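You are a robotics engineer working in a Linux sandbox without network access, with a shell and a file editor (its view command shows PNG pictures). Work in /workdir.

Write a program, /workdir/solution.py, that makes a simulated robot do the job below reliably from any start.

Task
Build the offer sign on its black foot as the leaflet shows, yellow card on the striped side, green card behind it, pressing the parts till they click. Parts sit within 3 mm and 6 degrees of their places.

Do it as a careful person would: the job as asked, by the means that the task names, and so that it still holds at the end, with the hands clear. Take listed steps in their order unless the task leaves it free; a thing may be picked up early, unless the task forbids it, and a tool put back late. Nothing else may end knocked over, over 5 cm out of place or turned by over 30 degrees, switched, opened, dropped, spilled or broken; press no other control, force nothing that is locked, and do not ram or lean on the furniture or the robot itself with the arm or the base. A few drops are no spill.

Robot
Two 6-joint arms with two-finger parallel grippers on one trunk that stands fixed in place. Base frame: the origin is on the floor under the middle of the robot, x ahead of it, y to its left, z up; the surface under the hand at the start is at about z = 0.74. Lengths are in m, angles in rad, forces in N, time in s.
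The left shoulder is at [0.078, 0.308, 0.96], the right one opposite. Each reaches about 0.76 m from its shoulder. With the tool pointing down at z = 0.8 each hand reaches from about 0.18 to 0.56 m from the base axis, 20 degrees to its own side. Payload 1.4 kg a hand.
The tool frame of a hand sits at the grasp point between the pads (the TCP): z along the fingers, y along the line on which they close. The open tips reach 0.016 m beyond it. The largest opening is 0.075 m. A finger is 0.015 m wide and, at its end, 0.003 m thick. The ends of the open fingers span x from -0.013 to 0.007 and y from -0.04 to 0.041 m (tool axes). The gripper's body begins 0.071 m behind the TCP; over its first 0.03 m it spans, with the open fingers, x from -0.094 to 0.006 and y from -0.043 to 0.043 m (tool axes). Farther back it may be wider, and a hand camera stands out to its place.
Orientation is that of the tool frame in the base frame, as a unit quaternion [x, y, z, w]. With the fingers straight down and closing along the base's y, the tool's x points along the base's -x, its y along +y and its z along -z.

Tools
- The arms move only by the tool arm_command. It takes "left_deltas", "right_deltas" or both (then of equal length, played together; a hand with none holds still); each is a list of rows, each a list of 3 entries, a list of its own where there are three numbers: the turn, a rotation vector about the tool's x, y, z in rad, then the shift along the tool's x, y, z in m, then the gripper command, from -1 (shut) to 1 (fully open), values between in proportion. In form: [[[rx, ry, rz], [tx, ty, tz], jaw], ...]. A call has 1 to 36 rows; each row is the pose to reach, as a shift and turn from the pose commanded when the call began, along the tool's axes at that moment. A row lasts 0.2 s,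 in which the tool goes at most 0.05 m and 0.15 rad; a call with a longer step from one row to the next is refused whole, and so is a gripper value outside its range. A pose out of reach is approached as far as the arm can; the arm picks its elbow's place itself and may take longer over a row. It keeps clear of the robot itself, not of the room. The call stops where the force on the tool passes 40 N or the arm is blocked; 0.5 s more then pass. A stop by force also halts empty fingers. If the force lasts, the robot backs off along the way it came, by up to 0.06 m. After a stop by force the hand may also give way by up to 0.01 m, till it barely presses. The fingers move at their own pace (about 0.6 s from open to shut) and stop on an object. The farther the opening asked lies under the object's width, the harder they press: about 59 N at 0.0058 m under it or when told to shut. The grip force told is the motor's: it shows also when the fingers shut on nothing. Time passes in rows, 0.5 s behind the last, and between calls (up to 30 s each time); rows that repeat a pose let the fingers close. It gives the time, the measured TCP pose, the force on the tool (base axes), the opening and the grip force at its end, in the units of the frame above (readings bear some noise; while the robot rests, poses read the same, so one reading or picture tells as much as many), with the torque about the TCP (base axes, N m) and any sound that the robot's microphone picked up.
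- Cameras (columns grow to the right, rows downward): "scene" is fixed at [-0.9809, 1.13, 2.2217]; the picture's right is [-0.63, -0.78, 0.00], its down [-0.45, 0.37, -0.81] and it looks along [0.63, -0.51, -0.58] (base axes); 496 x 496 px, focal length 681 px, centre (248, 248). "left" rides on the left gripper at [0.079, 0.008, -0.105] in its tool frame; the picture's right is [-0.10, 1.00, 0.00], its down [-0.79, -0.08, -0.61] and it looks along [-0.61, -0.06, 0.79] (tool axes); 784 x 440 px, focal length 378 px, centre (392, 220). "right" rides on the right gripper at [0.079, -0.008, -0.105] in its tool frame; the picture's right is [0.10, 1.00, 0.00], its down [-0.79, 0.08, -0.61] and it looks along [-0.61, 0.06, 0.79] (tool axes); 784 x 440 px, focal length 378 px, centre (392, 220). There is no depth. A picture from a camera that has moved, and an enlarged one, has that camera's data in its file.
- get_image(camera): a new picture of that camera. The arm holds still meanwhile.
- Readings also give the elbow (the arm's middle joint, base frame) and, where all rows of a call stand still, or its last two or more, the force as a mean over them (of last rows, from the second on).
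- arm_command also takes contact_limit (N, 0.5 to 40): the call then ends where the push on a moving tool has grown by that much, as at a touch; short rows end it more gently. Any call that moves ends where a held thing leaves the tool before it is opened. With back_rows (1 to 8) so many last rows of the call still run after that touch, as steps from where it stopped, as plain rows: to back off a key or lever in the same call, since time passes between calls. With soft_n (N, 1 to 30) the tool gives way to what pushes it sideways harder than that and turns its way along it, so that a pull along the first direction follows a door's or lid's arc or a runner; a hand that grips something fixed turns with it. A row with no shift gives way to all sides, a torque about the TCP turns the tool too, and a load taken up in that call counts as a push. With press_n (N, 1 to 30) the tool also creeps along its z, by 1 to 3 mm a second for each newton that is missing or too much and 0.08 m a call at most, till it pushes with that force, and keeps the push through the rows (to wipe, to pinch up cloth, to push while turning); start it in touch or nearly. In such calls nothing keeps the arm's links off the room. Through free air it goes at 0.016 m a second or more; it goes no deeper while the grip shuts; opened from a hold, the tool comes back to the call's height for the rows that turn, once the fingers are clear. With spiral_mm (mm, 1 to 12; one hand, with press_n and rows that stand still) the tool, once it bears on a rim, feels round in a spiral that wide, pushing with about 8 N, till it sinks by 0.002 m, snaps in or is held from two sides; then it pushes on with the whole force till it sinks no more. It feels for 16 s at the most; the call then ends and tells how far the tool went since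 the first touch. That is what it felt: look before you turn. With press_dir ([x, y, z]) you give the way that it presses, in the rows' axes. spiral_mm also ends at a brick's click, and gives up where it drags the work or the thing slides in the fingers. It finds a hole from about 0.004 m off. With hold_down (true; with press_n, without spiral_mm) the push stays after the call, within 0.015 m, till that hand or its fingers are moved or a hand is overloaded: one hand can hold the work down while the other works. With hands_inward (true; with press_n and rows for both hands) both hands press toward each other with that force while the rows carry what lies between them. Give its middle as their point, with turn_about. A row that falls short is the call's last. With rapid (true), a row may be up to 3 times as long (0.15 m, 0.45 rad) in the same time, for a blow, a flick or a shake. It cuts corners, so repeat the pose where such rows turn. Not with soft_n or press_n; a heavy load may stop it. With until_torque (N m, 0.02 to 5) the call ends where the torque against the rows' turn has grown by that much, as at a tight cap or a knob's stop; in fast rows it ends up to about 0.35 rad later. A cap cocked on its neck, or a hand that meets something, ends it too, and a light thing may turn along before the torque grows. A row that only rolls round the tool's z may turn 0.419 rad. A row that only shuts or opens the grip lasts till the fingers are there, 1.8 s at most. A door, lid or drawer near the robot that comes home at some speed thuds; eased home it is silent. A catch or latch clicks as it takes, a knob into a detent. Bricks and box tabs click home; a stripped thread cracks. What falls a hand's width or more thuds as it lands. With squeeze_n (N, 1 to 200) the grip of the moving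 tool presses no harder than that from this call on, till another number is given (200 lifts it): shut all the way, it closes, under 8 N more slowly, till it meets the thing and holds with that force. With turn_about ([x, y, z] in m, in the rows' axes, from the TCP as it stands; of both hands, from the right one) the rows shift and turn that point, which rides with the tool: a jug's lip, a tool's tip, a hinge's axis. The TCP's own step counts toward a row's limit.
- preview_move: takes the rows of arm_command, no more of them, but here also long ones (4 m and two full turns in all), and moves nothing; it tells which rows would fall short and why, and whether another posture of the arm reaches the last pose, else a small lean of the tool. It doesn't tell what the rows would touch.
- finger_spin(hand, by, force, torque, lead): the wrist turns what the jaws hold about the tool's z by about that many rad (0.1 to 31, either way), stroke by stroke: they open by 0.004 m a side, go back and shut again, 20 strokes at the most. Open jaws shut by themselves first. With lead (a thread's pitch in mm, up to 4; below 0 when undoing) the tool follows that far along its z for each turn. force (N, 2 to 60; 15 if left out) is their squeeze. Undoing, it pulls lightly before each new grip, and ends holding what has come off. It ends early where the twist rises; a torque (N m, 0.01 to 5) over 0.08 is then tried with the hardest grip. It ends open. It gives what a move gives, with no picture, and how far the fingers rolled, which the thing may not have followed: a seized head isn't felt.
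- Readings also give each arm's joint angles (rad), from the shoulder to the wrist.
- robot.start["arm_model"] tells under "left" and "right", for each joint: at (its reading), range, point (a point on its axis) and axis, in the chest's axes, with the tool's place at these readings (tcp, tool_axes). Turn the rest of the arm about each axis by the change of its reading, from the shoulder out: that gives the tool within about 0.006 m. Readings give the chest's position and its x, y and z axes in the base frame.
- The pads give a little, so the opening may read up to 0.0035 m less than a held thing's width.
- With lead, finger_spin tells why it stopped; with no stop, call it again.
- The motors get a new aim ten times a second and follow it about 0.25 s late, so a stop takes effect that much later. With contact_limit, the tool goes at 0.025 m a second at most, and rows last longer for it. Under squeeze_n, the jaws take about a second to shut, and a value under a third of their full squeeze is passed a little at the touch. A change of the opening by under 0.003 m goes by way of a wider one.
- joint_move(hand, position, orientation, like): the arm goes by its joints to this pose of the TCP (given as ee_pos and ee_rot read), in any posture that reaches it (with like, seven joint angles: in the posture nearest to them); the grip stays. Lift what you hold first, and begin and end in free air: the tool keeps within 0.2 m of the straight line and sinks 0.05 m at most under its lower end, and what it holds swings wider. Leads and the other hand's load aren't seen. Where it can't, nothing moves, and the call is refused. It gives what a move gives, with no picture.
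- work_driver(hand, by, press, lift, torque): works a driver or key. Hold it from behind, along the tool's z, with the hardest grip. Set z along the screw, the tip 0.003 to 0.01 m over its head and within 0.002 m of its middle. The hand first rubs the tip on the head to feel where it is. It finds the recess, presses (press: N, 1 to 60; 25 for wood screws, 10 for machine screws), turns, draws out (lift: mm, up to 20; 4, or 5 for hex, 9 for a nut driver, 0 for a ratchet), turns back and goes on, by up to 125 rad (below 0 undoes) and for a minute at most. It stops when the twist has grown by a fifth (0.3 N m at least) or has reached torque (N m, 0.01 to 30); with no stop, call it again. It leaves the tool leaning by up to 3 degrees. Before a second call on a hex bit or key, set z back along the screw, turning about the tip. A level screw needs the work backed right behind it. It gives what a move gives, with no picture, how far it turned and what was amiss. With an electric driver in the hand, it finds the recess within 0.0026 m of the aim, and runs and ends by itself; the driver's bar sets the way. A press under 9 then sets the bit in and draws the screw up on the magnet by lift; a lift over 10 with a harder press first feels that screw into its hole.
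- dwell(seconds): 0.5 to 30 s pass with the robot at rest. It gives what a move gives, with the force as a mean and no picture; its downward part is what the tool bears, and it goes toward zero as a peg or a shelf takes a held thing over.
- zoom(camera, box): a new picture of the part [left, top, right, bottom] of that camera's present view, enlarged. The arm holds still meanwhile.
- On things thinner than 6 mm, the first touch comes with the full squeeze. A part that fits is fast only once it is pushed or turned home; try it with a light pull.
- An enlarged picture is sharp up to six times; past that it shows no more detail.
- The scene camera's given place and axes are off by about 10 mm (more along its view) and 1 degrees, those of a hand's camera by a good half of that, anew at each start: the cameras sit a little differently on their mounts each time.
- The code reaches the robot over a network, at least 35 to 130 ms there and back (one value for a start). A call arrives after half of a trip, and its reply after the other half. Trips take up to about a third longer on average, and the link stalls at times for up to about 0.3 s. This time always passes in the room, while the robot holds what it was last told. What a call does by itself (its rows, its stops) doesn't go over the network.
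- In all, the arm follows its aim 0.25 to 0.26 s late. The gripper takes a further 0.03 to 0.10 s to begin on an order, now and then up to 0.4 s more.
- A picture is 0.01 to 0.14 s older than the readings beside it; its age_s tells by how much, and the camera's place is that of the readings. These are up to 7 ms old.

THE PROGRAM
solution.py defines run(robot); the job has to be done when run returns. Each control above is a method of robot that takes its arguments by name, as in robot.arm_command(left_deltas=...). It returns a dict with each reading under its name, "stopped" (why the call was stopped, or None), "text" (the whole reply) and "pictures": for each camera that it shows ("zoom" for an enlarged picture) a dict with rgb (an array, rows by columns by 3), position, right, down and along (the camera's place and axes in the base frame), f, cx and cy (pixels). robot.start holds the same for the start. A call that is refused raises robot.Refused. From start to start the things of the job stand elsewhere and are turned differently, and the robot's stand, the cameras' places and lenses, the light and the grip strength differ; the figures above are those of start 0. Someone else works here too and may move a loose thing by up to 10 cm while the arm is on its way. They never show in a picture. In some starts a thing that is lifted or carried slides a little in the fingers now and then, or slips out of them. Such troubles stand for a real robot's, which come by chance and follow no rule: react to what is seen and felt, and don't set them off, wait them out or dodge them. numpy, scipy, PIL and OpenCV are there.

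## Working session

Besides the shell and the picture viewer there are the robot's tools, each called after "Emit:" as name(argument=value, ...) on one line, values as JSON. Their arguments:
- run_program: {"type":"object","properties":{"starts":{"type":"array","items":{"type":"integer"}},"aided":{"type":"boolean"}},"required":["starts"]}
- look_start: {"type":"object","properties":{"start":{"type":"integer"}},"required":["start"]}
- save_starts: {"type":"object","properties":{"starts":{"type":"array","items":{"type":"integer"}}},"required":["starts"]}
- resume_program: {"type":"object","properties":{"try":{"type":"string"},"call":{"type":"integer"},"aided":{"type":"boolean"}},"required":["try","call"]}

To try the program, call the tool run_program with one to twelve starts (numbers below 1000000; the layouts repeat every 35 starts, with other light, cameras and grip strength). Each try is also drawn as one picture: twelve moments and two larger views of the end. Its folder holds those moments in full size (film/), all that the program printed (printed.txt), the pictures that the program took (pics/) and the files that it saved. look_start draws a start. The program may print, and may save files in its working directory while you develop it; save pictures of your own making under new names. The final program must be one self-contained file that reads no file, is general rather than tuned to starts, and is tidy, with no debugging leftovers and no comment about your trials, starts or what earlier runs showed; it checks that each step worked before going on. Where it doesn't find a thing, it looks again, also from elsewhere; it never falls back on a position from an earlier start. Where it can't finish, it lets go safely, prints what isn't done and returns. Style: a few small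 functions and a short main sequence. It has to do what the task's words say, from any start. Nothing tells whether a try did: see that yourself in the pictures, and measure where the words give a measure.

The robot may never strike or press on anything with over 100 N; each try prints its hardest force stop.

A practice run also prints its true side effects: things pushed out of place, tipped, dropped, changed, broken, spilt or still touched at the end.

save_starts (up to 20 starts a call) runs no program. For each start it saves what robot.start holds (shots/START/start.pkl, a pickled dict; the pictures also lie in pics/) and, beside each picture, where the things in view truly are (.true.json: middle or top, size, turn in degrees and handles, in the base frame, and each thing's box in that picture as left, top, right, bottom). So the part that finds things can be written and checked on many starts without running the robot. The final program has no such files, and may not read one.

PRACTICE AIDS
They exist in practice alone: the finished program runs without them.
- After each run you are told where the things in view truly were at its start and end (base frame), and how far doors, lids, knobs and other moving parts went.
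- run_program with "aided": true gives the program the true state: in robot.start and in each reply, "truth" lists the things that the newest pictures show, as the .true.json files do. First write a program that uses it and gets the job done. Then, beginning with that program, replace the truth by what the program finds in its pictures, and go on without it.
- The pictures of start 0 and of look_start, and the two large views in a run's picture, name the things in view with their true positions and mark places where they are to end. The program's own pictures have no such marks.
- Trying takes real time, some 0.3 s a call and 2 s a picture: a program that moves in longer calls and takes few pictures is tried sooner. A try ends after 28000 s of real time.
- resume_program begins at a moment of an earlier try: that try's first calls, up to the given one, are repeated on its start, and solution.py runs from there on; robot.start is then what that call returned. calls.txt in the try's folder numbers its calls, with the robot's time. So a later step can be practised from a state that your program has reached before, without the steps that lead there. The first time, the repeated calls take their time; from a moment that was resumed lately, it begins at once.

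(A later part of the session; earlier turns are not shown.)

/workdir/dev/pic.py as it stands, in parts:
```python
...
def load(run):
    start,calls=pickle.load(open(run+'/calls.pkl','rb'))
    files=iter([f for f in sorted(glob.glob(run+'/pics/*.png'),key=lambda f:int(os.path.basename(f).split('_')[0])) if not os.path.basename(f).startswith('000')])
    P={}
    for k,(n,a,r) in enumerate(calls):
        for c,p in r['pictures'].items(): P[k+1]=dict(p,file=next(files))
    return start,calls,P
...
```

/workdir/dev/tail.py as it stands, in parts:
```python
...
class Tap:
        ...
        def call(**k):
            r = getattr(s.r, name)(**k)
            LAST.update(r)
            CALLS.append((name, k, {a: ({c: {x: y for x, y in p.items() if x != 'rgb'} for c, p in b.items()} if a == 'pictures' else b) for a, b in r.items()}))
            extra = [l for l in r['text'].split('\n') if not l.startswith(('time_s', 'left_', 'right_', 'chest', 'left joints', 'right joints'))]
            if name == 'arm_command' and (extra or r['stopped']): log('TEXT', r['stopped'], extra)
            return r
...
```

```bash
cd /workdir && cat src/i_job.py; cat dev/drop.sh dev/exp6.py dev/tail.py dev/build.py dev/state.py
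```

```text
# ---------------------------------------------------------------- looking

IN_HAND = spread(1.5, 0.3, 1.5, 0.5, 2, 0.5)
SLIDE = spread(6, 0.5, 6, 1, 10, 1)
PUSHED = spread(15, 15, 0.3, 0.1, 0.1, 10)
SEATED = spread(0.5, 0.5, 1, 0.8, 0.8, 1.5)
ASKEW = spread(1.5, 1.5, 5, 3, 3, 4)
FOOT_WEIGHT = 8.5
ATTEMPTS = 7


def corners(world, names, margin=0.008):
    points = np.vstack([apply(world.where(name), SHAPES[name].corners) for name in names])
    return np.vstack([points + margin * UP, points - margin * UP])


def look(rig, sides, names, framed=None):
    """Measures these things, each after what it rests on, in one picture from each of these hands."""
    world, seen = rig.world, {}
    pictures = [rig.shoot(side, corners(world, framed or names)) for side in sides]
    for name in [thing for name in names for thing in world.stack(name)]:
        if name not in seen:
            base = world.base[name]
            seen[name] = rig.measure(pictures, name, SLIDE if base in SIDES else PUSHED if base is None else ASKEW)
    return seen


def survey(rig):
    world = rig.world
    for name, (place, doubt) in ON_BLOCK.items():
        world.put(name, 'block', pose(place), doubt)
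    find(rig, list(BEACONS))
    look(rig, SIDES, list(ON_BLOCK), list(ON_BLOCK) + ['block'])
    rig.room.append((LEAFLET, pose((corners(world, world.scene())[:, 0].max() + 0.02, 0, 0))))


# ---------------------------------------------------------------- taking and moving

def withdrawn(rig, side, tool, distance):
    """The tool pose drawn back by this distance, as far as the arm reaches: upward, or along the fingers if it came that way."""
    way = -tool[:3, 2] if rig.axial[side] else UP
    while distance > 0.01 and room(rig.world.joints_for(side, pose(distance * way) @ tool)) < 0.02:
        distance -= 0.005
    return pose(distance * way) @ tool


def withdraw(rig, side, distance, pace):
    rig.glide(side, withdrawn(rig, side, rig.world.where(side), distance), pace)


def approach(rig, grasp, stop):
    """Brings the open hand to the part, looking at it on the way, till it is this far short of the grip."""
    world, side, name = rig.world, grasp.side, grasp.name
    planned = world.where(name)
    rig.grip(side, min(OPEN, grasp.width + JAW_ROOM))
    rig.travel(side, world.joints_for(side, withdrawn(rig, side, planned @ grasp.grip, WAY_IN)))
    for distance in (0.022, stop, stop):
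        seen = any(any(look(rig, [eye], [name], world.stack(name)[-2:]).values()) for eye in (side, OTHER[side]))
        moved, turned = gap(planned, world.where(name))
        if not seen or moved > 0.015 or turned > 12 * DEG:
            raise Trouble(f'the {name} is not where it was')
        tool = withdrawn(rig, side, world.where(name) @ grasp.grip, distance)
        if gap(world.where(side), tool)[0] > 4 * MM:
            rig.glide(side, tool, 0.008)
        rig.settle(side, tool, 0.8 * MM if distance == stop else 2 * MM)


def close_on(rig, grasp):
    """Takes hold of a part; for one that lies flat the fingertips go right down onto the table."""
    world, side, name = rig.world, grasp.side, grasp.name
    if grasp.cost == np.inf:
        raise Trouble(f'no way to take hold of the {name}')
    log('STEP', name, round(grasp.cost, 1), grasp.side, grasp.grip[:3, 3], round(np.arctan2(-grasp.grip[2, 0], -grasp.grip[2, 2]) / DEG))  #D
    rig.tried.append(grasp)
    rig.axial[side], flat = grasp.axial, apply(world.where(name) @ grasp.grip, (0, 0, 0.008))[2] < TABLE + 0.012 and grasp.width > 0.07
    if not world.carrier(name):
        rig.travel(OTHER[side], HOME[OTHER[side]])
    approach(rig, grasp, 0.004 * flat)
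    if flat:
        rig.glide(side, drawn_back(world.where(name) @ grasp.grip, -0.006), 0.002)
    rig.grip(side, 0.0)
    log('gripped', name, world.width[side])  #D
    if not -0.004 < world.width[side] - grasp.width < 0.002:
        raise Trouble(f'the fingers missed the {name}')
    world.put(name, side, inv(grasp.turn @ grasp.grip), IN_HAND * (1 + grasp.axial))
    rig.holding = grasp._replace(grip=grasp.turn @ grasp.grip)


def take(rig, grasp, lift):
    close_on(rig, grasp)
    rig.weight[grasp.side] = FOOT_WEIGHT if grasp.name == 'foot' else 0.0
    withdraw(rig, grasp.side, lift, 0.008)
    look(rig, SIDES, [grasp.name])


def let_go(rig, side):
    rig.weight[side] = 0.0
    rig.drive(side, [rig.world.joints[side]], hold=1)
    rig.grip(side, min(OPEN, rig.world.width[side] + 0.016))
    withdraw(rig, side, 0.045, 0.01)


def hand_over(rig, name):
    """Passes the part to the other hand in mid-air."""
    world, giver = rig.world, rig.world.carrier(name)
    cost, place, grasp = plan_meeting(rig, rig.holding._replace(grip=inv(world.local[name])), seat_of(world, name))
    if cost == np.inf:
        raise Trouble(f'no way to hand the {name} over')
    log('NOTE meeting', round(cost, 1), place[:3, 3])  #D
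    rig.travel(grasp.side, HOME[grasp.side])
    rig.travel(giver, world.joints_for(giver, place @ inv(world.local[name])), 0.03)
    look(rig, [giver], [name])
    close_on(rig, grasp)
    rig.axial[giver] = True
    let_go(rig, giver)
    look(rig, SIDES, [name])
    rig.travel(giver, HOME[giver])


def put_down(rig, name, goal):
    """Sets the held part on the table."""
    world, side = rig.world, rig.world.carrier(name)
    rig.travel(side, world.joints_for(side, raised(goal, 0.02) @ inv(world.local[name])), 0.02)
    look(rig, [side], [name])
    tool = goal @ inv(world.local[name])
    rig.glide(side, raised(tool, 0.004), 0.008)
    rig.settle(side, raised(tool, 0.004), 1.5 * MM)
    rig.glide(side, raised(tool, -0.004), 0.002)
    world.put(name, None, goal, 3 * ON_TABLE)
    let_go(rig, side)
    if not look(rig, [side], [name])[name]:
        raise Trouble(f'the {name} does not stand where it was put')


# ---------------------------------------------------------------- setting a part

def seat_of(world, name, height=0.0):
    return world.where(PARTS[name].mate) @ raised(PARTS[name].seat, height)


def offset(world, name):
    """The part's twist away from its seat."""
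    return to_twist(inv(seat_of(world, name)) @ world.where(name))


def over_seat(world, name, height):
    """The tool pose that holds the part at this height over its seat."""
    return seat_of(world, name, height) @ inv(world.local[name])


def watch(rig, name):
    """Both cameras measure the part and its mate."""
    mate = PARTS[name].mate
    seen = look(rig, SIDES, [mate, name])
    log('  off', name, (offset(rig.world, name) / spread(1, 1, 1, 1, 1, 1)).round(2),  #D
        (np.sqrt(np.diag(rig.world.between(PARTS[name].mate, name)[1])) / spread(1, 1, 1, 1, 1, 1)).round(2))  #D
    for thing in (mate, name):
        if not seen[thing]:
            raise Trouble(f'the {thing} is not seen where it should be')


def post_watcher(rig, name, across):
    """Posts the free hand's camera where it sees the part and its mate, across that hand's present line of sight."""
    world, side = rig.world, OTHER[rig.world.carrier(name)]
    points = np.vstack([apply(world.where(thing), SHAPES[thing].dots[::3]) for thing in (name, PARTS[name].mate)])
    points = points[abs(points[:, 2] - world.where(name)[2, 3] + 0.007) < 0.04]
    rig.grip(side, OPEN)
    rig.travel(side, plan_watch(rig, side, points, world.where(across + ' camera')[:3, 3] - points.mean(0)))
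    world.loosen(name, 0.5 * IN_HAND)
    watch(rig, name)


def bring(rig, name):
    """Holds the part over its place."""
    world, part, side = rig.world, PARTS[name], rig.world.carrier(name)
    rig.axial[side] = False
    rig.travel(side, world.joints_for(side, over_seat(world, name, part.clear + 0.014)), 0.03)
    post_watcher(rig, name, side)
    rig.glide(side, over_seat(world, name, part.clear + 0.008), 0.005)
    rig.settle(name, seat_of(world, name, part.clear + 0.008), 1.5 * MM)


def sink(rig, name, heights, trim, pace):
    """Aims the held part at these heights over its seat, with a trim for the joints; gives the height that it gets to."""
    world, side = rig.world, rig.world.carrier(name)
    rig.drive(side, [rig.joints_for(side, over_seat(world, name, height)) + trim for height in heights], pace, hold=1)
    log('  sink' if len(heights) == 1 else '    swoop', round(heights[-1] / MM, 1), (offset(world, name) / spread(1, 1, 1, 1, 1, 1)).round(2), np.round(LAST[side + '_contact_force'], 1), (trim / DEG).round(2))  #D
    return offset(world, name)[2]


def line_up(rig, name, trim, aside):
    """Lowers the part to just over the opening, trimming the command until both cameras see it arrive there.

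    It always comes from above, so that the joints' friction is the same as on its way in.
    """
    world, part, side = rig.world, PARTS[name], rig.world.carrier(name)
    hover = part.entry + 0.0025

    def miss():
        off = offset(world, name) - np.r_[aside, hover, 0, 0, 0]
        return max(norm(off[:2]) + part.span * abs(off[5]), 0.3 * abs(off[2]), 0.04 * norm(off[3:5]))
    for k in range(14):
        sink(rig, name, (hover + 0.008, hover), trim, 0.002)
        if miss() < part.play * (1.2 + k / 8) or k % 5 == 4:
            watch(rig, name)
            if miss() < part.play * (1 + k / 8):
                break
        goal = seat_of(world, name, hover) @ pose((*aside, 0)) @ inv(world.local[name])
        trim = trim + 0.6 * (world.joints_for(side, goal) - world.joints[side])
    return trim


def enter(rig, name):
    """Lowers the part lightly into the opening; where it lands on the rim, it looks from elsewhere and tries again, more and more widely."""
    part, trim = PARTS[name], np.zeros(6)
    for k in range(12):
        trim = line_up(rig, name, trim, 0.1 * MM * k * np.array([np.cos(2.4 * k), np.sin(2.4 * k)]))
        if sink(rig, name, [part.entry - 0.006], trim, 0.7 * MM) < part.entry - 0.0028:
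            return trim
        rig.world.loosen(name, 0.15 * IN_HAND)
        if k % 3 == 1:
            sink(rig, name, [part.entry + 0.01], trim, 0.003)
            post_watcher(rig, name, OTHER[rig.world.carrier(name)])
    raise Trouble(f'the {name} would not go in')


def slide_down(rig, name, trim):
    part = PARTS[name]
    for height in np.linspace(part.entry - 0.007, part.short, int((part.entry - part.short) / 0.009) + 1)[1:]:
        if sink(rig, name, [height], trim, 0.003) > height + 0.011:
            raise Trouble(f'the {name} jams')


def press_home(rig, name, catches):
    """Pushes the held part down, harder and harder till so many catches are shut, or lightly if it has none; then lets go."""
    world, side, part = rig.world, rig.world.carrier(name), PARTS[name]
    q = rig.joints_for(side, over_seat(world, name, part.short))
    for force in (5, 9, 14, 20) if part.snaps else () if part.short else (4,):
        if part.snaps and rig.catches >= catches:
            break
        rig.drive(side, [rig.pushing(side, q, -force, world.where(name)[:3, 3])], 0.003, hold=2)
        log('  press', force, (offset(world, name) / spread(1, 1, 1, 1, 1, 1)).round(2), LAST[side + '_mean force'], rig.catches)  #D
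    rig.drive(side, [world.joints[side]], 0.006)
    world.put(name, part.mate, part.seat, SEATED)
    let_go(rig, side)
    watch(rig, name)
    log('SET', name, rig.catches)  #D


def is_seated(world, name, high=0.002):
    off = offset(world, name)
    return not world.carrier(name) and norm(off[:2]) < 0.0025 and abs(off[2]) < high and norm(off[3:]) < 5 * DEG


# ---------------------------------------------------------------- the job

def fetch(rig, name):
    """Gets the part into a grip in which it can be set, by way of the other hand if it lies awkwardly."""
    world, part, seat = rig.world, PARTS[name], seat_of(rig.world, name)
    if not world.carrier(name):
        grasp = plan_grasp(rig, world.scene(), name, seat)
        lift = max(0.03, part.clear + 0.015 - offset(world, name)[2]) if world.base[name] == part.mate else 0.03
        take(rig, grasp if grasp.cost < 30 else min(grasp, plan_pinch(rig, name, seat), key=lambda grasp: grasp.cost), lift)
    for _ in range(4):
        if rig.holding.goal is not None and strain(world, rig.holding.side, raised(seat, part.short) @ rig.holding.grip) < np.inf:
            return
        hand_over(rig, name)
    raise Trouble(f'no grip in which to set the {name}')


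def back_off(rig):
    """Draws both hands away from things; a hand that holds a part keeps it."""
    world = rig.world
    if rig.holding and rig.held(rig.holding.side) and world.width[rig.holding.side] < 0.15 * rig.holding.width:
        rig.lose(rig.holding.name)
    for side in sorted(SIDES, key=lambda side: bool(rig.held(side))):
        name = rig.held(side)
        if not name and not rig.jaw[side]:
            rig.weight[side] = 0.0
            rig.grip(side, min(OPEN, world.width[side] + 0.016))
        if name in STEPS and 'foot' in world.base and norm(offset(world, name)[:2]) < 0.01:
            withdraw(rig, side, max(0.02, PARTS[name].clear + 0.02 - offset(world, name)[2]), 0.006)
        elif clearance(world.arm(side), placed(world.scene(name))) < 0.02:
            withdraw(rig, side, 0.045, 0.006)


def recover(rig, name):
    """Backs off and finds the foot and the part anew."""
    world = rig.world
    back_off(rig)
    roots = dict.fromkeys(world.stack(thing)[0] for thing in ('foot', name))
    find(rig, [root for root in roots if not world.carrier(root)])
    if not world.carrier(name) and not look(rig, SIDES, [name])[name]:
        find(rig, [name])


def persist(rig, step, name):
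    """Does a step; after a mishap it recovers and tries again."""
    for attempt in range(ATTEMPTS):
        try:
            if attempt:
                recover(rig, name)
            return step(rig, name)
        except Trouble as trouble:
            log('TROUBLE', name, trouble)  #D
            if attempt == ATTEMPTS - 1:
                raise


def place_foot(rig, name):
    """Moves the foot to where both arms can work on it, unless it stands well."""
    if not rig.world.carrier(name) and (move := plan_foot(rig)):
        take(rig, move, 0.02)
    if rig.world.carrier(name):
        put_down(rig, name, rig.holding.goal)


def add_part(rig, name):
    """Sets a part; then it, and any below it, is pressed again while it stands proud or a catch is open."""
    world, catches = rig.world, sum(PARTS[step].snaps for step in STEPS[:STEPS.index(name) + 1])
    if not is_seated(world, name, high=0.006):
        fetch(rig, name)
        bring(rig, name)
        slide_down(rig, name, enter(rig, name))
        press_home(rig, name, catches)
    for thing in [name] + world.stack(PARTS[name].mate)[:0:-1]:
        if not is_seated(world, thing, high=0.006):
            raise Trouble(f'the {thing} is not in its place')
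        if not is_seated(world, thing) or PARTS[thing].snaps and rig.catches < catches:
            close_on(rig, plan_regrasp(rig, thing))
            press_home(rig, thing, catches)
    if not is_seated(world, name) or rig.catches < catches:
        raise Trouble(f'the {name} is not home')
    if world.base[name] is None:
        world.put(name, PARTS[name].mate, PARTS[name].seat, SEATED)


def run(robot):
    rig = Rig(robot)
    survey(rig)
    persist(rig, place_foot, 'foot')
    for name in STEPS:
        persist(rig, add_part, name)
    for side in SIDES:
        rig.travel(side, HOME[side])
# drop.sh seed chance [list]
python3 dev/build.py; (echo "SEED, CHANCE, WHICH = $1, $2, ${3:-STEPS}"; cat dev/exp6.py) >> solution.py

plain_bring, DROPPED = bring, set()
def bring(rig, name):
    world, side = rig.world, rig.world.carrier(name)
    rnd = np.random.default_rng([int(abs(rig.robot.start['left_ee_pos'][0]) * 1e4), STEPS.index(name), SEED])
    if name not in DROPPED and name in WHICH and rnd.random() < CHANCE:
        DROPPED.add(name)
        path = [world.joints[side]] + find_path(world, rig.room, side, world.joints_for(side, over_seat(world, name, PARTS[name].clear + 0.014)))
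        fine = np.vstack([np.linspace(a, b, int(abs(a - b).max() / 0.05) + 2) for a, b in zip(path, path[1:])])
        rig.drive(side, list(fine[1:2 + int(rnd.uniform(0.05, 0.8) * len(fine))]), 0.03)
        log('NOTE drop', name, world.where(name)[:3, 3])
        rig.grip(side, min(OPEN, world.width[side] + 0.035)); rig.grip(side, 0.0)
        raise Trouble('dropped')
    plain_bring(rig, name)


# ---- development only
import pickle, time, traceback
np.set_printoptions(precision=3, suppress=True, linewidth=200)
CALLS, LINES, LAST, SHOWN = [], [], {}, []
def log(*a):
    LINES.append(f'[{len(CALLS)}] ' + ' '.join(str(x) for x in a))
def show(rig, picture, name, fit):
    log('    fit', picture.side[0], f'f{picture.f:.0f}', name, fit and f'q{fit.quality:.2f} sh{fit.share:.2f} n{fit.outline.count} su{fit.surprise:.0f} e{rig.world.joints[picture.side][2]:.2f}')
    if 'KEEP' in globals() and fit: SHOWN.append((len(CALLS), picture, name, fit.outline.pixels, fit.quality))
class Tap:
    def __init__(s, robot):
        s.r, s.start, s.Refused = robot, robot.start, robot.Refused
    def __getattr__(s, name):
        def call(**k):
            r = getattr(s.r, name)(**k)
            LAST.update(r)
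            CALLS.append((name, k, {a: ({c: {x: y for x, y in p.items() if x != 'rgb'} for c, p in b.items()} if a == 'pictures' else b) for a, b in r.items()}))
            extra = [l for l in r['text'].split('\n') if not l.startswith(('time_s', 'left_', 'right_', 'chest', 'left joints', 'right joints'))]
            if name == 'arm_command' and (extra or r['stopped']): log('TEXT', r['stopped'], extra)
            return r
        return call
real_run = run
def run(robot):
    t0 = time.process_time()
    try:
        real_run(Tap(robot))
    except Exception:
        log(traceback.format_exc()); print('CRASH', traceback.format_exc()[-300:])
    log('cpu', round(time.process_time() - t0))
    if 'KEEP' not in globals():
        open('log.txt', 'w').write('\n'.join(LINES) + '\n')
        pickle.dump((robot.start, CALLS), open('calls.pkl', 'wb'))
import glob,sys
s=''.join(open(f).read() for f in sorted(glob.glob('/workdir/src/[a-y]_*.py')))
if 'final' in sys.argv: s=''.join(l for l in s.splitlines(True) if not l.rstrip().endswith('#D'))
else: s+=open('/workdir/dev/tail.py').read()
open('/workdir/solution.py','w').write(s);compile(s,'s','exec');print(s.count('\n'),'lines')
"""state.py run call exp: builds solution.py that resumes with the rig's state at that call and runs dev/<exp>.py's go(rig)"""
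import sys,os,base64,pickle,zlib,subprocess
run,call,exp=sys.argv[1:4]
sys.argv=['x',run,call];exec(open('/workdir/dev/replay.py').read().split("open('/tmp/replay.txt'")[0].replace("if s.k>=len(calls) or (want and s.k>=max(want)):raise End","if s.k>=max(want):raise End"))
r=G['RIG'];import numpy as np
w=r.world
# the last, unsent command may already have stirred the filter; the aim is the one sent
st=dict(world=vars(w),aim=r.aim,jaw=r.jaw,weight=r.weight,catches=r.catches,leaflet=r.room[2][1],tried=[vars(g) for g in r.tried])
subprocess.run(['python3','/workdir/dev/build.py'])
open('/workdir/solution.py','a').write(f'''
import base64,zlib
ST=pickle.loads(zlib.decompress(base64.b64decode({base64.b64encode(zlib.compress(pickle.dumps(st)))!r})))
def real_run(robot):
    rig=Rig.__new__(Rig);rig.robot=robot;rig.world=World();vars(rig.world).update(ST['world'])
    rig.aim,rig.jaw,rig.weight,rig.catches=ST['aim'],ST['jaw'],ST['weight'],ST['catches']
    rig.room=[(TABLE_TOP,np.eye(4)),(TRUNK,np.eye(4)),(LEAFLET,ST['leaflet'])];rig.views=[];rig.tried=[]
    for t in ST['tried']:
        g=Grasp.__new__(Grasp);vars(g).update(t);rig.tried.append(g)
    rig.lens={{s:Picture(s,robot.get_image(camera=s)['pictures'][s]) for s in SIDES}}
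    go(rig)
'''+open(f'/workdir/dev/{exp}.py').read())
```

```bash
cd /workdir && ls runs | tail -20; cat dev/lg.sh dev/sum.py dev/replay.py dev/last.py; python3 dev/sum.py 42
```

```text
037_start17
037_start18
037_start19
037_start20
037_start21
037_start22
037_start25
037_start27
037_start28
037_start29
038_start18
039_start18
040_start18
041_start18
042_start0
042_start1
042_start2
042_start3
042_start30
042_start4
# lg.sh run from to [pattern]
awk -F'[][]' -v a=$2 -v b=$3 '$2>=a && $2<=b' runs/$1/log.txt | grep -E "${4:-.}" | cut -c1-${W:-200}
"""sum.py N: short account of the last N runs"""
import sys,glob,re,os
runs=[a for a in sys.argv[1:] if not a.isdigit()] or sorted(glob.glob('/workdir/runs/*'),key=os.path.getmtime)[-int(sys.argv[1]):]
for d in sorted(runs):
    out=[];pecks=0;lines=open(d+'/log.txt').read().split('\n');first=None
    for l in lines:
        m=re.match(r'\[(\d+)\] +(.*)',l)
        if not m:
            if 'Error' in l or 'Trouble:' in l: out.append('!!'+l[:110])
            continue
        c,t=m[1],m[2]
        if t.startswith('STEP'):
            w=re.match(r'STEP (.*?) ([\d.]+) (\w)\w+ \[(.*)\] (-?\d+)',t);out.append(f'| {w[1][:5]}@{c} {w[2]}{w[3]}{w[5]}');pecks=0;first=None
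        elif t.startswith('sink'):
            h=t.split()[1];first=first or h;pecks+=h==first
        elif t.startswith('SET'): out.append(f'x{pecks}')
        elif t.startswith('press') and float(t.split()[1])>5: out.append('P'+t.split()[1])
        elif t.startswith('shifted'): out.append(f'~{t[8:13]}@{c}')
        elif t.startswith(('TROUBLE','NOTE')): out.append(f'\n   <{c} {t[:130]}>')
        elif t.startswith('TEXT') and "['heard: snap']" not in t: out.append(f'\n   <{c} {t[5:150]}>')
        elif t.startswith('gripped foot'): out.append('footmove')
        elif t.startswith('path') and float(t.split()[-1])>0: out.append(f'tight{t.split()[-1]}@{c}')
        elif t.startswith('cpu'): out.append(f'| {c} calls cpu {t[4:]}')
    print(os.path.basename(d),' '.join(out))
"""replay.py run [call ...]: replays a run's replies through its own solution.py (or NEW=1: the current one) and draws the fits at these calls"""
import sys,os,pickle,glob,numpy as np,cv2
from PIL import Image
run_dir=sys.argv[1];G={'KEEP':1,'__name__':'x'}
exec(compile(open('/workdir/solution.py' if os.environ.get('NEW') else run_dir+'/solution.py').read(),'solution.py','exec'),G)
start,calls=pickle.load(open(run_dir+'/calls.pkl','rb'));want=[int(a) for a in sys.argv[2:]]
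files=iter([f for f in sorted(glob.glob(run_dir+'/pics/*.png'),key=lambda f:int(os.path.basename(f).split('_')[0])) if not os.path.basename(f).startswith('000')])
class End(BaseException):pass
class R:
    Refused=KeyError
    def __init__(s):s.start=start;s.k=0
    def __getattr__(s,name):
        def call(**k):
            if s.k>=len(calls) or (want and s.k>=max(want)):raise End
            n,a,r=calls[s.k];s.k+=1
            if (n=='arm_command')!=(name=='arm_command'):print('diverged at',s.k,n,name);raise End
            r=dict(r);r['pictures']={c:dict(p,rgb=np.array(Image.open(next(files)).convert('RGB'))) for c,p in r['pictures'].items()}
            if n!=name: r['pictures']={'zoom' if name=='zoom' else k['camera']:list(r['pictures'].values())[0]}
            return r
        return call
class Keep(G['Rig']):
    def __init__(s,r):G['RIG']=s;super().__init__(r)
G['Rig']=Keep
try:G['run'](R())
except End:pass
open('/tmp/replay.txt','w').write('\n'.join(G['LINES'])+'\n')
I=[]
for c in want:
    S=[s for s in G['SHOWN'] if s[0]==c]
    if not S:continue
    im=(255*(S[0][1].rgb/255)**.7).astype(np.uint8).copy()
    for _,_,n,px,q in S:
        for p in px:cv2.circle(im,tuple(np.round(p*16).astype(int)),10,(0,255,255) if q>.52 else (255,0,255),-1,cv2.LINE_AA,4)
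    im=np.ascontiguousarray(im[::-1,::-1]);cv2.putText(im,f'{c} '+' '.join(f'{s[2][:5]} {s[4]:.2f}' for s in S),(4,14),0,.45,(255,255,0));I.append(im)
if I:
    I+=[I[0]*0]*(len(I)%2);Image.fromarray(np.vstack([np.hstack(I[k:k+2]) for k in range(0,len(I),2)])).save('/workdir/dev/v.png')
"""last.py run n [cols]: the last n pictures of a run"""
from PIL import Image
import glob,sys
f=sorted(glob.glob(f'/workdir/runs/{sys.argv[1]}/pics/*.png'),key=lambda f:int(f.split('/')[-1].split('_')[0]))[-int(sys.argv[2]):]
im=Image.new('RGB',(1568,440*((len(f)+1)//2)))
for k,x in enumerate(f):im.paste(Image.open(x).rotate(180),(784*(k%2),440*(k//2)))
im.save('/workdir/dev/v.png')
027_start14 footmove | stem@40 1.0r20 x1 | arrow@71 2.4l35 x5 | frame@126 4.8l25 tight3.8@128 x1 | green@169 3.0r25 ~green@175 ~green@181 tight4.3@186 x1 | yello@238 5.7l40 x1 | rail@297 1.2r25 x1 | star@333 2.9r40 x1 | 369 calls cpu 88
027_start15 | stem@16 1.2l20 x1 | arrow@57 2.3l25 x10 | frame@139 4.0l25 x1 | green@174 2.0r40 x1 | yello@247 4.6r50 tight1.8@266 x1 | rail@294 1.6l25 x1 | star@346 4.4l35 tight3.2@348 
   <365 stopped in row 1 (left hand): the arm was blocked (hand on something outside); the commanded pose is now the measured one ['stops so far: 1', 'st> 
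   <365 TROUBLE star the left arm was stopped: stopped in row 1 (left hand): the arm was blocked (hand on something outside); the commande> 
   <366 None ['stops so far: 1']> 
   <367 None ['stops so far: 1']> tight6.0@370 !!<run_path>.Trouble: no free way for the left arm | 370 calls cpu 90
027_start16 footmove 
   <32 stopped in row 23 (left hand): the held thing left the tool; the commanded pose is now the measured one ['stopped in row 23 (left hand): the held> 
   <32 TROUBLE foot the left arm was stopped: stopped in row 23 (left hand): the held thing left the tool; the commanded pose is now the > | stem@38 1.1l25 ~foot@76 x1 | arrow@76 5.3l-5 x3 | frame@126 3.6l25 tight1.3@128 x1 | green@162 2.7l30 x1 | yello@205 5.3l35 x1 | rail@250 1.3r30 x1 | star@300 2.2r30 
   <334 None ['heard: pop']> ~rail@339 x1 | 341 calls cpu 116
027_start6 footmove | stem@38 1.3r20 x1 | arrow@73 2.1r25 
   <222 TROUBLE arrow the arrow would not go in> x28 | frame@251 3.3r25 tight2.4@253 x1 | green@290 1.3r25 ~green@296 ~green@300 x1 | yello@337 4.1r45 x1 | rail@371 1.6r20 
   <378 None ['the right forearm leant on something, up to 5 N']> x1 | star@405 3.4r35 x1 | 438 calls cpu 88
027_start7 | stem@16 1.0r20 x1 | arrow@55 2.2r25 
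   <201 TROUBLE arrow the arrow would not go in> x28 | frame@232 4.2l25 tight2.2@232 x1 | green@283 3.4l40 x1 | yello@344 5.6l40 x1 | rail@392 2.1r20 x1 | star@424 5.1r20 
   <427 None ['right hand out of reach, approached as far as the arm can: row 14 (row 14: the arm would meet the other arm; short by 0.02 m and 0.017 rad> 
   <427 TROUBLE star the right arm was stopped: out of reach> | star@433 5.1r20 
   <435 None ['right hand out of reach, approached as far as the arm can: row 12 (row 12: the arm would meet the other arm; short by 0.031 m and 0.017 ra> 
   <435 TROUBLE star the right arm was stopped: out of reach> | star@441 5.1r20 
   <443 None ['right hand out of reach, approached as far as the arm can: row 12 (row 12: the arm would meet the other arm; short by 0.029 m and 0.017 ra> 
   <443 TROUBLE star the right arm was stopped: out of reach> | star@449 5.1r20 
   <451 None ['right hand out of reach, approached as far as the arm can: row 12 (row 12: the arm would meet the other arm; short by 0.027 m and 0.017 ra> 
   <451 TROUBLE star the right arm was stopped: out of reach> | star@457 5.1r20 
   <471 None ['right hand out of reach, approached as far as the arm can: row 2 (row 2: the arm would meet the other arm; short by 0.026 m and 0.0 rad)']> 
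   <471 TROUBLE star the right arm was stopped: out of reach> 
   <472 None ['right hand out of reach, approached as far as the arm can: row 1 (row 1: the arm would meet the other arm; short by 0.005 m and 0.0 rad)']> !!<run_path>.Trouble: the right arm was stopped: out of reach | 472 calls cpu 105
027_start8 | stem@23 1.3r20 x1 | arrow@60 4.1l20 x1 | frame@102 4.0l25 tight0.3@104 x1 | green@141 1.3r30 x1 | yello@208 4.9r45 x2 | rail@281 1.0r25 x1 | star@313 8.1l30 
   <341 None ['heard: snap, pop']> ~rail@347 x1 | 349 calls cpu 87
027_start9 footmove | stem@38 1.2r20 x1 | arrow@70 2.2l30 x1 | frame@109 3.5l25 tight1.7@111 x1 | green@143 1.9l30 x1 | yello@186 4.3l35 x1 | rail@231 3.6r-5 
   <236 None ['the right forearm leant on something, up to 8 N']> 
   <237 None ['the right forearm leant on something, up to 10 N']> 
   <238 None ['the right forearm leant on something, up to 13 N']> 
   <239 None ['the right forearm leant on something, up to 16 N']> 
   <240 None ['the right forearm leant on something, up to 18 N']> 
   <241 None ['the right forearm leant on something, up to 18 N']> ~rail@246 ~foot@259 x1 | star@273 2.6r25 ~star@291 ~star@295 x1 | 311 calls cpu 88
028_start0 | 31 calls cpu 16
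029_start0 | 33 calls cpu 16Traceback (most recent call last):
  File "/workdir/dev/sum.py", line 5, in <module>
    out=[];pecks=0;lines=open(d+'/log.txt').read().split('\n');first=None
                         ~~~~^^^^^^^^^^^^^^
FileNotFoundError: [Errno 2] No such file or directory: '/workdir/runs/030_start6/log.txt'
```

View /workdir/start0/pics/000_scene.png

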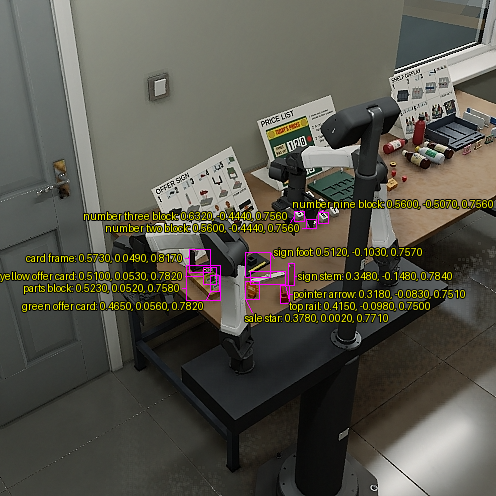

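```bash
cd /workdir && python3 dev/sum.py 6 | cut -c1-400
```

```text
042_start0 | foot@16 3.5r10 footmove | stem@39 1.0r25 
   <53 NOTE drop stem [ 0.371 -0.143  0.798]> 
   <55 TROUBLE stem dropped> | stem@66 1.6r10 x1 | arrow@98 4.2r15 
   <115 NOTE drop arrow [ 0.395 -0.122  0.892]> 
   <116 None ['heard: thud']> 
   <117 TROUBLE arrow dropped> | arrow@127 6.7l103 
   <140 NOTE meeting 5.0 [ 0.345 -0.194  1.083]> | arrow@142 0.5r5 x2 | frame@187 9.1r40 tight0.6@189 
   <202 NOTE drop frame [0.547 0.048 0.813]> 
   <204 TROUBLE frame dropped> | frame@214 8.5r30 x1 | green@250 1.5r30 x1 | yello@291 4.3r50 ~frame@313 x1 | rail@329 1.2r25 x1 | star@365 1.9r30 tight0.8@367 
   <379 NOTE drop star [0.382 0.023 0.839]> 
   <381 TROUBLE star dropped> | star@390 2.6r15 tight0.3@392 
   <420 None ['heard: pop']> x1 | star@425 0.5r30 P9 P14 P20 x0 | rail@447 1.4r45 x0 tight5.7@465 | 466 calls cpu 142
042_start1 | foot@17 3.6r5 footmove | stem@41 1.3r20 x1 | arrow@76 4.4r0 x1 | frame@113 7.3l35 tight2.0@113 x1 | green@157 1.3r25 x1 | yello@200 7.1r55 tight5.7@215 x1 | rail@241 1.3r25 x1 | star@273 3.4r10 tight2.0@275 x1 tight4.2@308 | 309 calls cpu 81
042_start2 | stem@17 1.0r20 x1 | arrow@55 8.2r5 ~arrow@88 x2 | frame@115 8.0l35 tight0.1@115 
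   <133 NOTE drop frame [0.542 0.073 0.83 ]> 
   <135 TROUBLE frame dropped> | frame@152 13.6l-90 
   <167 NOTE meeting 9.6 [0.55  0.059 0.976]> tight0.4@167 ~frame@170 | frame@170 6.3r30 x2 | green@227 6.0r50 
   <244 NOTE drop green card [0.426 0.069 0.905]> 
   <245 None ['heard: thud']> 
   <246 TROUBLE green card dropped> | green@256 11.5l65 x1 | yello@300 9.6l65 
   <315 NOTE drop yellow card [0.496 0.072 0.858]> 
   <317 TROUBLE yellow card dropped> | yello@339 7.1r50 ~frame@367 x2 | rail@395 3.3r35 x1 | star@424 4.0r40 tight2.9@426 
   <441 NOTE drop star [ 0.392 -0.168  0.974]> 
   <442 None ['heard: thud']> 
   <443 TROUBLE star dropped> | star@489 9.5l110 
   <503 NOTE meeting 7.1 [0.326 0.163 1.076]> | star@505 1.4r40 tight1.1@506 x1 tight2.5@544 | 545 calls cpu 257
042_start3 | stem@16 1.3r20 
   <30 NOTE drop stem [ 0.46  -0.167  0.799]> 
   <32 TROUBLE stem dropped> ~stem@41 | stem@41 6.9l-70 
   <56 NOTE meeting 5.4 [0.523 0.029 1.026]> | stem@58 0.1r20 x1 | arrow@93 3.4r10 ~arrow@97 x2 | frame@135 7.9r30 tight1.5@137 x1 | green@171 6.4r25 
   <189 NOTE drop green card [0.44  0.01  0.938]> 
   <190 None ['heard: thud']> 
   <191 TROUBLE green card dropped> | green@204 11.2r-30 
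   <209 TROUBLE green card the green card is not where it was> | green@222 4.6r25 x1 | yello@259 7.5r30 
   <284 TROUBLE yellow card the yellow card is not seen where it should be> | yello@296 12.2r-20 
   <301 TROUBLE yellow card the yellow card is not where it was> | yello@313 11.1l-170 
   <318 TROUBLE yellow card the yellow card is not where it was> | yello@332 11.6r-40 
   <336 TROUBLE yellow card the yellow card is not where it was> | yello@348 13.1l20 
   <352 TROUBLE yellow card the yellow card is not where it was> | yello@366 10.4l-180 
   <370 TROUBLE yellow card the yellow card is not where it was> | yello@383 9.5l170 
   <387 TROUBLE yellow card the yellow card is not where it was> !!<run_path>.Trouble: the yellow card is not where it was | 387 calls cpu 333
042_start30 | foot@16 3.4r10 footmove | stem@39 0.9r25 
   <54 NOTE drop stem [ 0.381 -0.25   0.783]> 
   <56 TROUBLE stem dropped> | stem@69 5.5r-90 
   <82 NOTE meeting 4.5 [ 0.467 -0.033  1.11 ]> | stem@84 0.9l30 ~foot@109 x1 | arrow@122 5.8r-5 x3 | frame@192 8.0r25 tight0.6@194 x1 | green@223 3.1r25 x1 | yello@266 7.7l60 x1 | rail@316 3.2r10 x1 | star@347 2.0r30 tight2.5@349 x1 tight3.2@381 | 382 calls cpu 117
042_start4 | stem@16 1.2l15 
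   <32 NOTE drop stem [0.417 0.037 0.791]> 
   <34 TROUBLE stem dropped> | stem@50 6.5r140 
   <64 NOTE meeting 5.7 [ 0.414 -0.012  1.082]> | stem@66 0.8l45 x1 | arrow@106 8.9l-10 
   <121 NOTE drop arrow [0.323 0.088 0.887]> 
   <122 None ['heard: thud']> 
   <123 TROUBLE arrow dropped> | arrow@134 4.0r15 x1 | frame@185 4.7l25 tight1.6@185 ~frame@203 x1 | green@224 3.0r40 ~green@228 
   <241 NOTE drop green card [0.297 0.159 0.894]> 
   <242 None ['heard: thud']> 
   <243 TROUBLE green card dropped> tight0.3@248 
   <253 TROUBLE green card the green card is not seen where it should be> 
   <263 TROUBLE green card the green card is not seen where it should be> 
   <273 TROUBLE green card the green card is not seen where it should be> 
   <283 TROUBLE green card the green card is not seen where it should be> 
   <293 TROUBLE green card the green card is not seen where it should be> 
   <304 TROUBLE green card the green card is not seen where it should be> !!<run_path>.Trouble: the green card is not seen where it should be | 304 calls cpu 138
```

```bash
cd /workdir && ls runs/042_start2 runs/042_start2/film; ls runs/042_start2/*.png
```

```text
runs/042_start2:
calls.pkl
calls.txt
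film
film.png
log.txt
pics
printed.txt
solution.py

runs/042_start2/film:
00_0s.png
01_61s.png
02_85s.png
03_125s.png
04_179s.png
05_251s.png
06_315s.png
07_437s.png
08_610s.png
09_797s.png
10_890s.png
11_1007s.png
runs/042_start2/film.png
```

```bash
cd /workdir && cat > dev/pics.py <<'E'
"""pics.py run call...: the pictures taken at these calls"""
from PIL import Image
import glob,sys,pickle,os
run=sys.argv[1]
start,calls=pickle.load(open(f'/workdir/runs/{run}/calls.pkl','rb'))
files=iter([f for f in sorted(glob.glob(f'/workdir/runs/{run}/pics/*.png'),key=lambda f:int(os.path.basename(f).split('_')[0])) if not os.path.basename(f).startswith('000')])
at={k+1:[next(files) for _ in r['pictures']] for k,(n,a,r) in enumerate(calls)}
f=[]
for a in sys.argv[2:]:
    lo,*hi=map(int,a.split('-'))
    for c in range(lo,(hi or [lo])[0]+1): f+=[(c,x) for x in at[c]]
from PIL import ImageDraw
im=Image.new('RGB',(1568,440*((len(f)+1)//2)))
for k,(c,x) in enumerate(f):
    p=Image.open(x).rotate(180);ImageDraw.Draw(p).text((4,4),f'{c} {os.path.basename(x)}',fill=(255,255,0));im.paste(p,(784*(k%2),440*(k//2)))
im.save('/workdir/dev/v.png');print([c for c,_ in f])
E
W=170 sh dev/lg.sh 042_start2 244 260; python3 dev/pics.py 042_start2 246-256
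```

```text
[244] NOTE drop green card [0.426 0.069 0.905]
[245] TEXT None ['heard: thud']
[246] TROUBLE green card dropped
[247]   path right 0 159 0.0
[249]     fit r f378 star q0.67 sh1.00 n68 su1 e1.60
[249]     fit r f378 block q0.56 sh0.95 n120 su1 e1.60
[249]   patch foot 24 [ 0.469 -0.065  0.74 ] (np.float64(0.75), 0.69)
[249]   patch foot 24 [ 0.682 -0.309  0.74 ] (np.float64(0.46), 0.86)
[250]   close foot 24 (np.float64(0.67), 0.69)
[250]     fit r f1503 foot q0.66 sh0.72 n432 su0 e1.60
[250]   patch green card 40 [0.405 0.039 0.761] (np.float64(0.68), 0.73)
[250]   patch green card 1 [ 0.505 -0.089  0.855] None
[250]   patch green card 1 [0.44  0.075 0.746] (np.float64(0.66), 0.77)
[251]   close green card 40 (np.float64(0.47), 0.98)
[252]   close green card 1 (np.float64(0.73), 0.78)
[252]     fit r f1663 green card q0.74 sh0.64 n255 su0 e1.60
[252]   path left 0 157 0.0
[254]     fit l f378 star q0.64 sh1.00 n57 su0 e1.60
[254]     fit l f378 block q0.66 sh0.98 n121 su2 e1.60
[254]     fit l f378 rail q0.69 sh1.00 n92 su1 e1.60
[256]     fit l f1954 green card q0.79 sh0.47 n226 su1 e1.60
[256]     fit r f1886 green card q0.76 sh0.53 n240 su0 e1.60
[256] STEP green card 11.5 left [0.    0.    0.078] 65
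[256]   path right 0 157 0.0
[258]   path left 0 165 0.0
[260]     fit l f1550 green card q0.78 sh0.27 n239 su2 e1.48
[249, 250, 251, 252, 254, 255, 256]
```

View /workdir/dev/v.png

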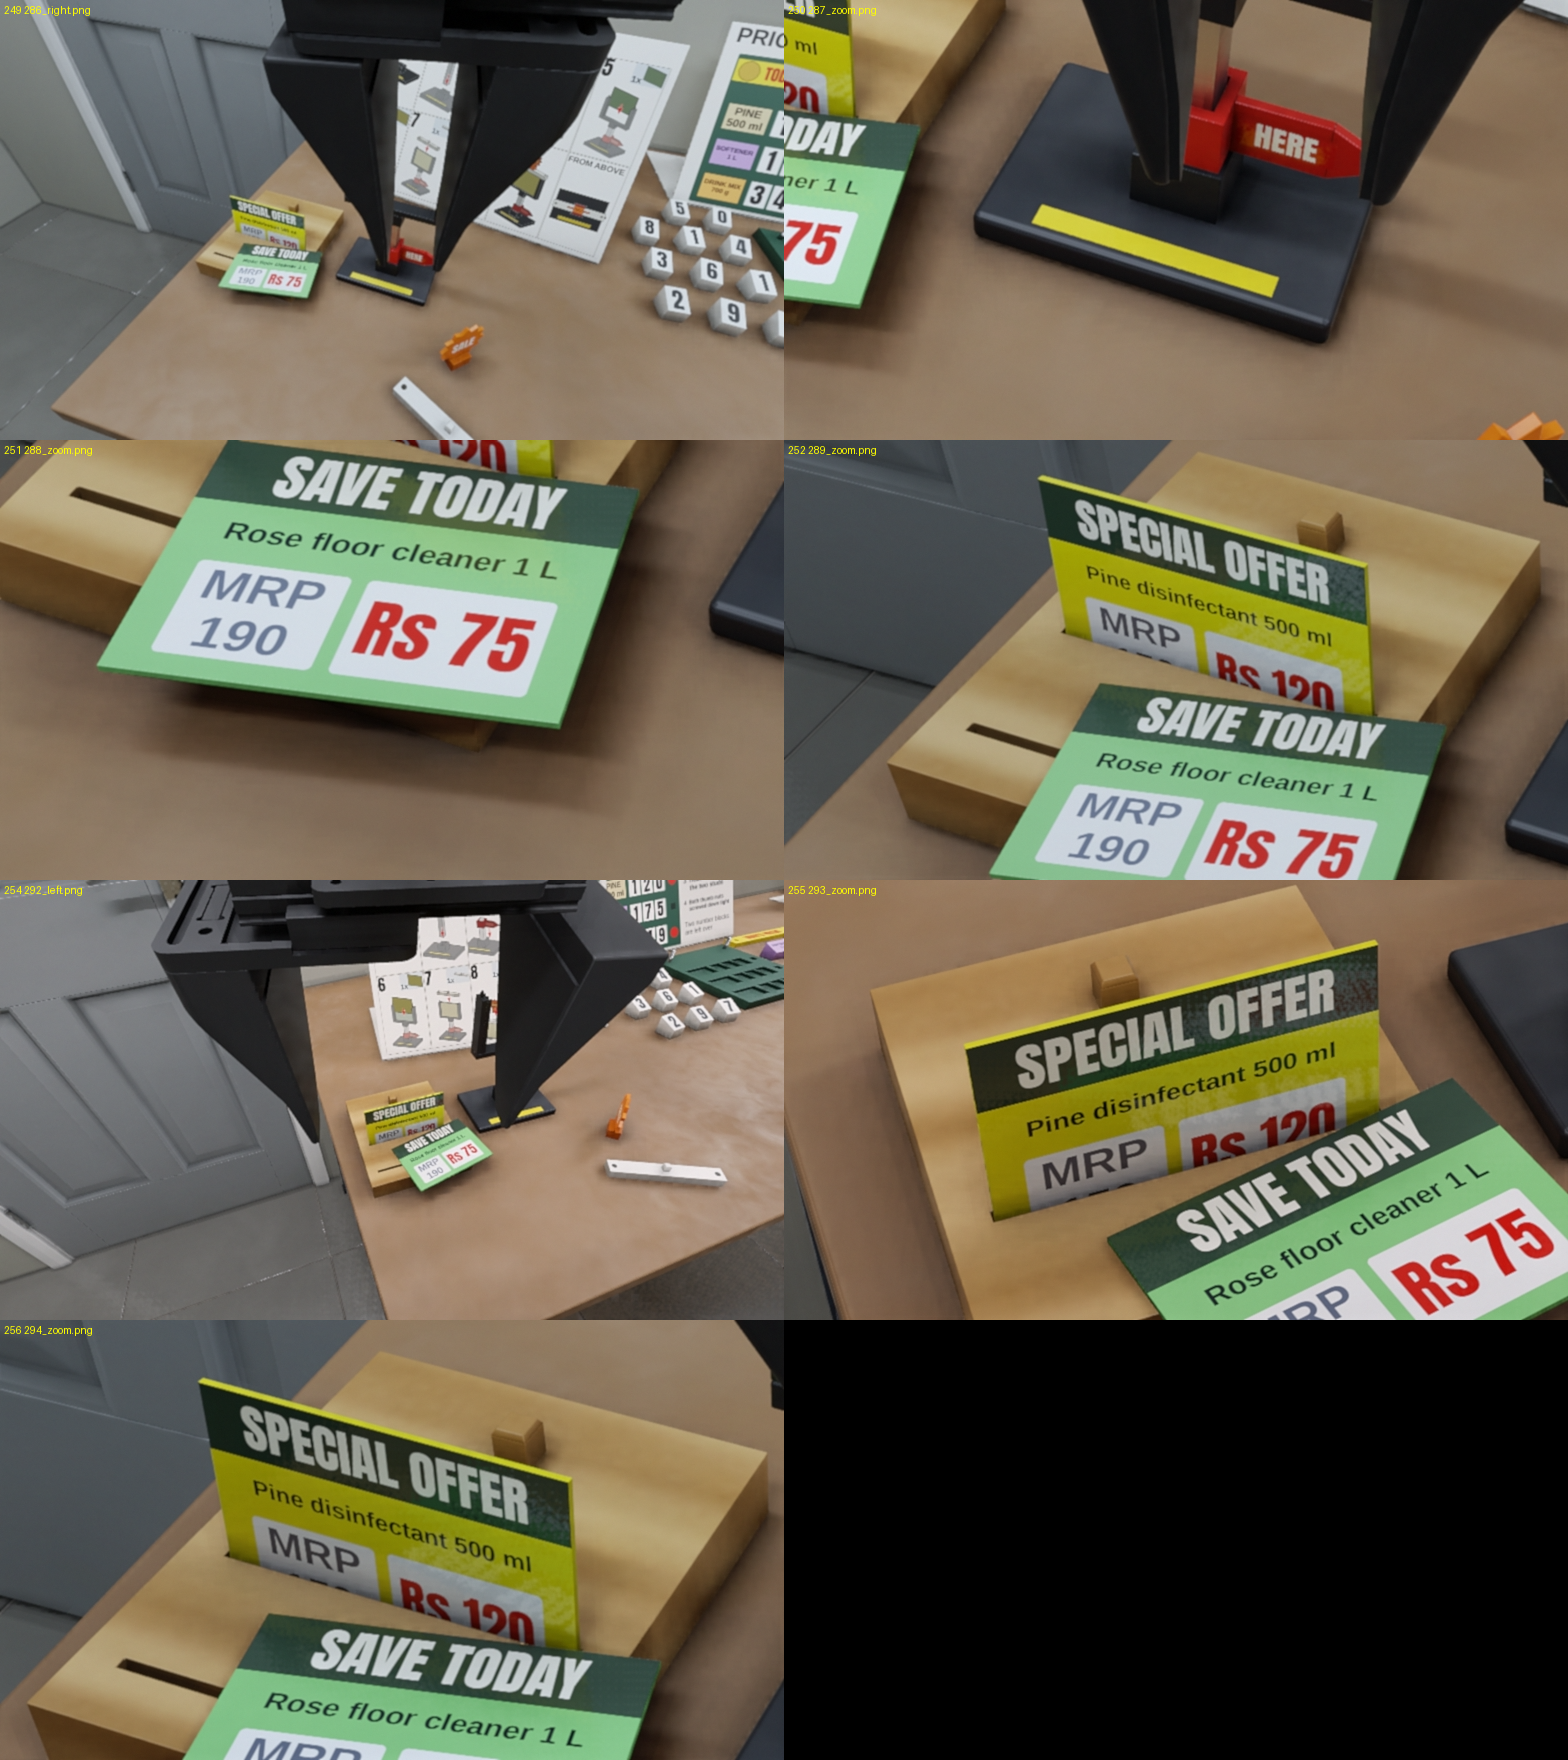

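```bash
cd /workdir && W=170 sh dev/lg.sh 042_start3 189 222 'patch|close|STEP|TROU|green'; python3 dev/replay.py runs/042_start3 194 196 197 198 208 209 
```

```text
[189] NOTE drop green card [0.44  0.01  0.938]
[191] TROUBLE green card dropped
[194]   patch foot 24 [ 0.462 -0.164  0.74 ] (np.float64(0.71), 0.86)
[194]   patch foot 24 [ 0.7   -0.285  0.74 ] (np.float64(0.41), 0.89)
[195]   close foot 24 (np.float64(0.71), 0.89)
[195]   patch green card 40 [0.363 0.029 0.741] (np.float64(0.58), 0.8)
[195]   patch green card 1 [ 0.474 -0.163  0.855] None
[195]   patch green card 1 [0.434 0.003 0.746] (np.float64(0.59), 0.71)
[196]   close green card 40 (np.float64(0.54), 1.0)
[197]   close green card 1 (np.float64(0.5), 0.67)
[199]   patch green card 40 [0.441 0.016 0.742] (np.float64(0.58), 1.0)
[199]   patch green card 40 [ 0.206 -0.043  0.782] (np.float64(0.52), 0.91)
[199]   patch green card 1 [ 0.475 -0.163  0.855] None
[199]   patch green card 1 [0.433 0.003 0.746] (np.float64(0.58), 0.78)
[200]   close green card 40 (np.float64(0.64), 1.0)
[201]   close green card 40 (np.float64(0.71), 0.99)
[202]   close green card 1 (np.float64(0.67), 0.79)
[202]     fit l f1626 green card q0.73 sh1.00 n269 su1 e1.59
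[204]     fit l f1867 green card q0.70 sh1.00 n308 su1 e1.59
[204] STEP green card 11.2 right [0.049 0.    0.043] -30
[208]     fit r f1024 green card q0.51 sh0.45 n331 su2 e1.59
[208]     fit r f1024 green card q0.50 sh0.41 n307 su1 e1.59
[209] TROUBLE green card the green card is not where it was
[212]   patch foot 24 [ 0.463 -0.163  0.74 ] (np.float64(0.7), 0.86)
[212]   patch foot 24 [ 0.7   -0.279  0.74 ] (np.float64(0.44), 0.88)
[213]   close foot 24 (np.float64(0.7), 0.89)
[213]   patch green card 40 [0.425 0.007 0.749] (np.float64(0.52), 1.0)
[213]   patch green card 1 [ 0.475 -0.161  0.855] None
[213]   patch green card 1 [0.433 0.004 0.746] (np.float64(0.62), 0.65)
[214]   close green card 40 (np.float64(0.49), 1.0)
[215]   close green card 1 (np.float64(0.46), 0.68)
[217]   patch green card 40 [ 0.216 -0.056  0.784] (np.float64(0.52), 0.96)
[217]   patch green card 40 [0.439 0.015 0.743] (np.float64(0.59), 1.0)
[217]   patch green card 1 [ 0.475 -0.161  0.855] None
[217]   patch green card 1 [0.433 0.004 0.746] (np.float64(0.55), 0.79)
[218]   close green card 40 (np.float64(0.63), 1.0)
[219]   close green card 40 (np.float64(0.72), 0.99)
[220]   close green card 1 (np.float64(0.76), 0.77)
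[220]     fit l f1731 green card q0.79 sh0.51 n218 su9 e1.60
[222]     fit l f2077 green card q0.79 sh0.51 n261 su1 e1.60
[222]     fit r f1850 green card q0.77 sh0.51 n232 su11 e1.59
[222] STEP green card 4.6 right [0.    0.    0.078] 25
```

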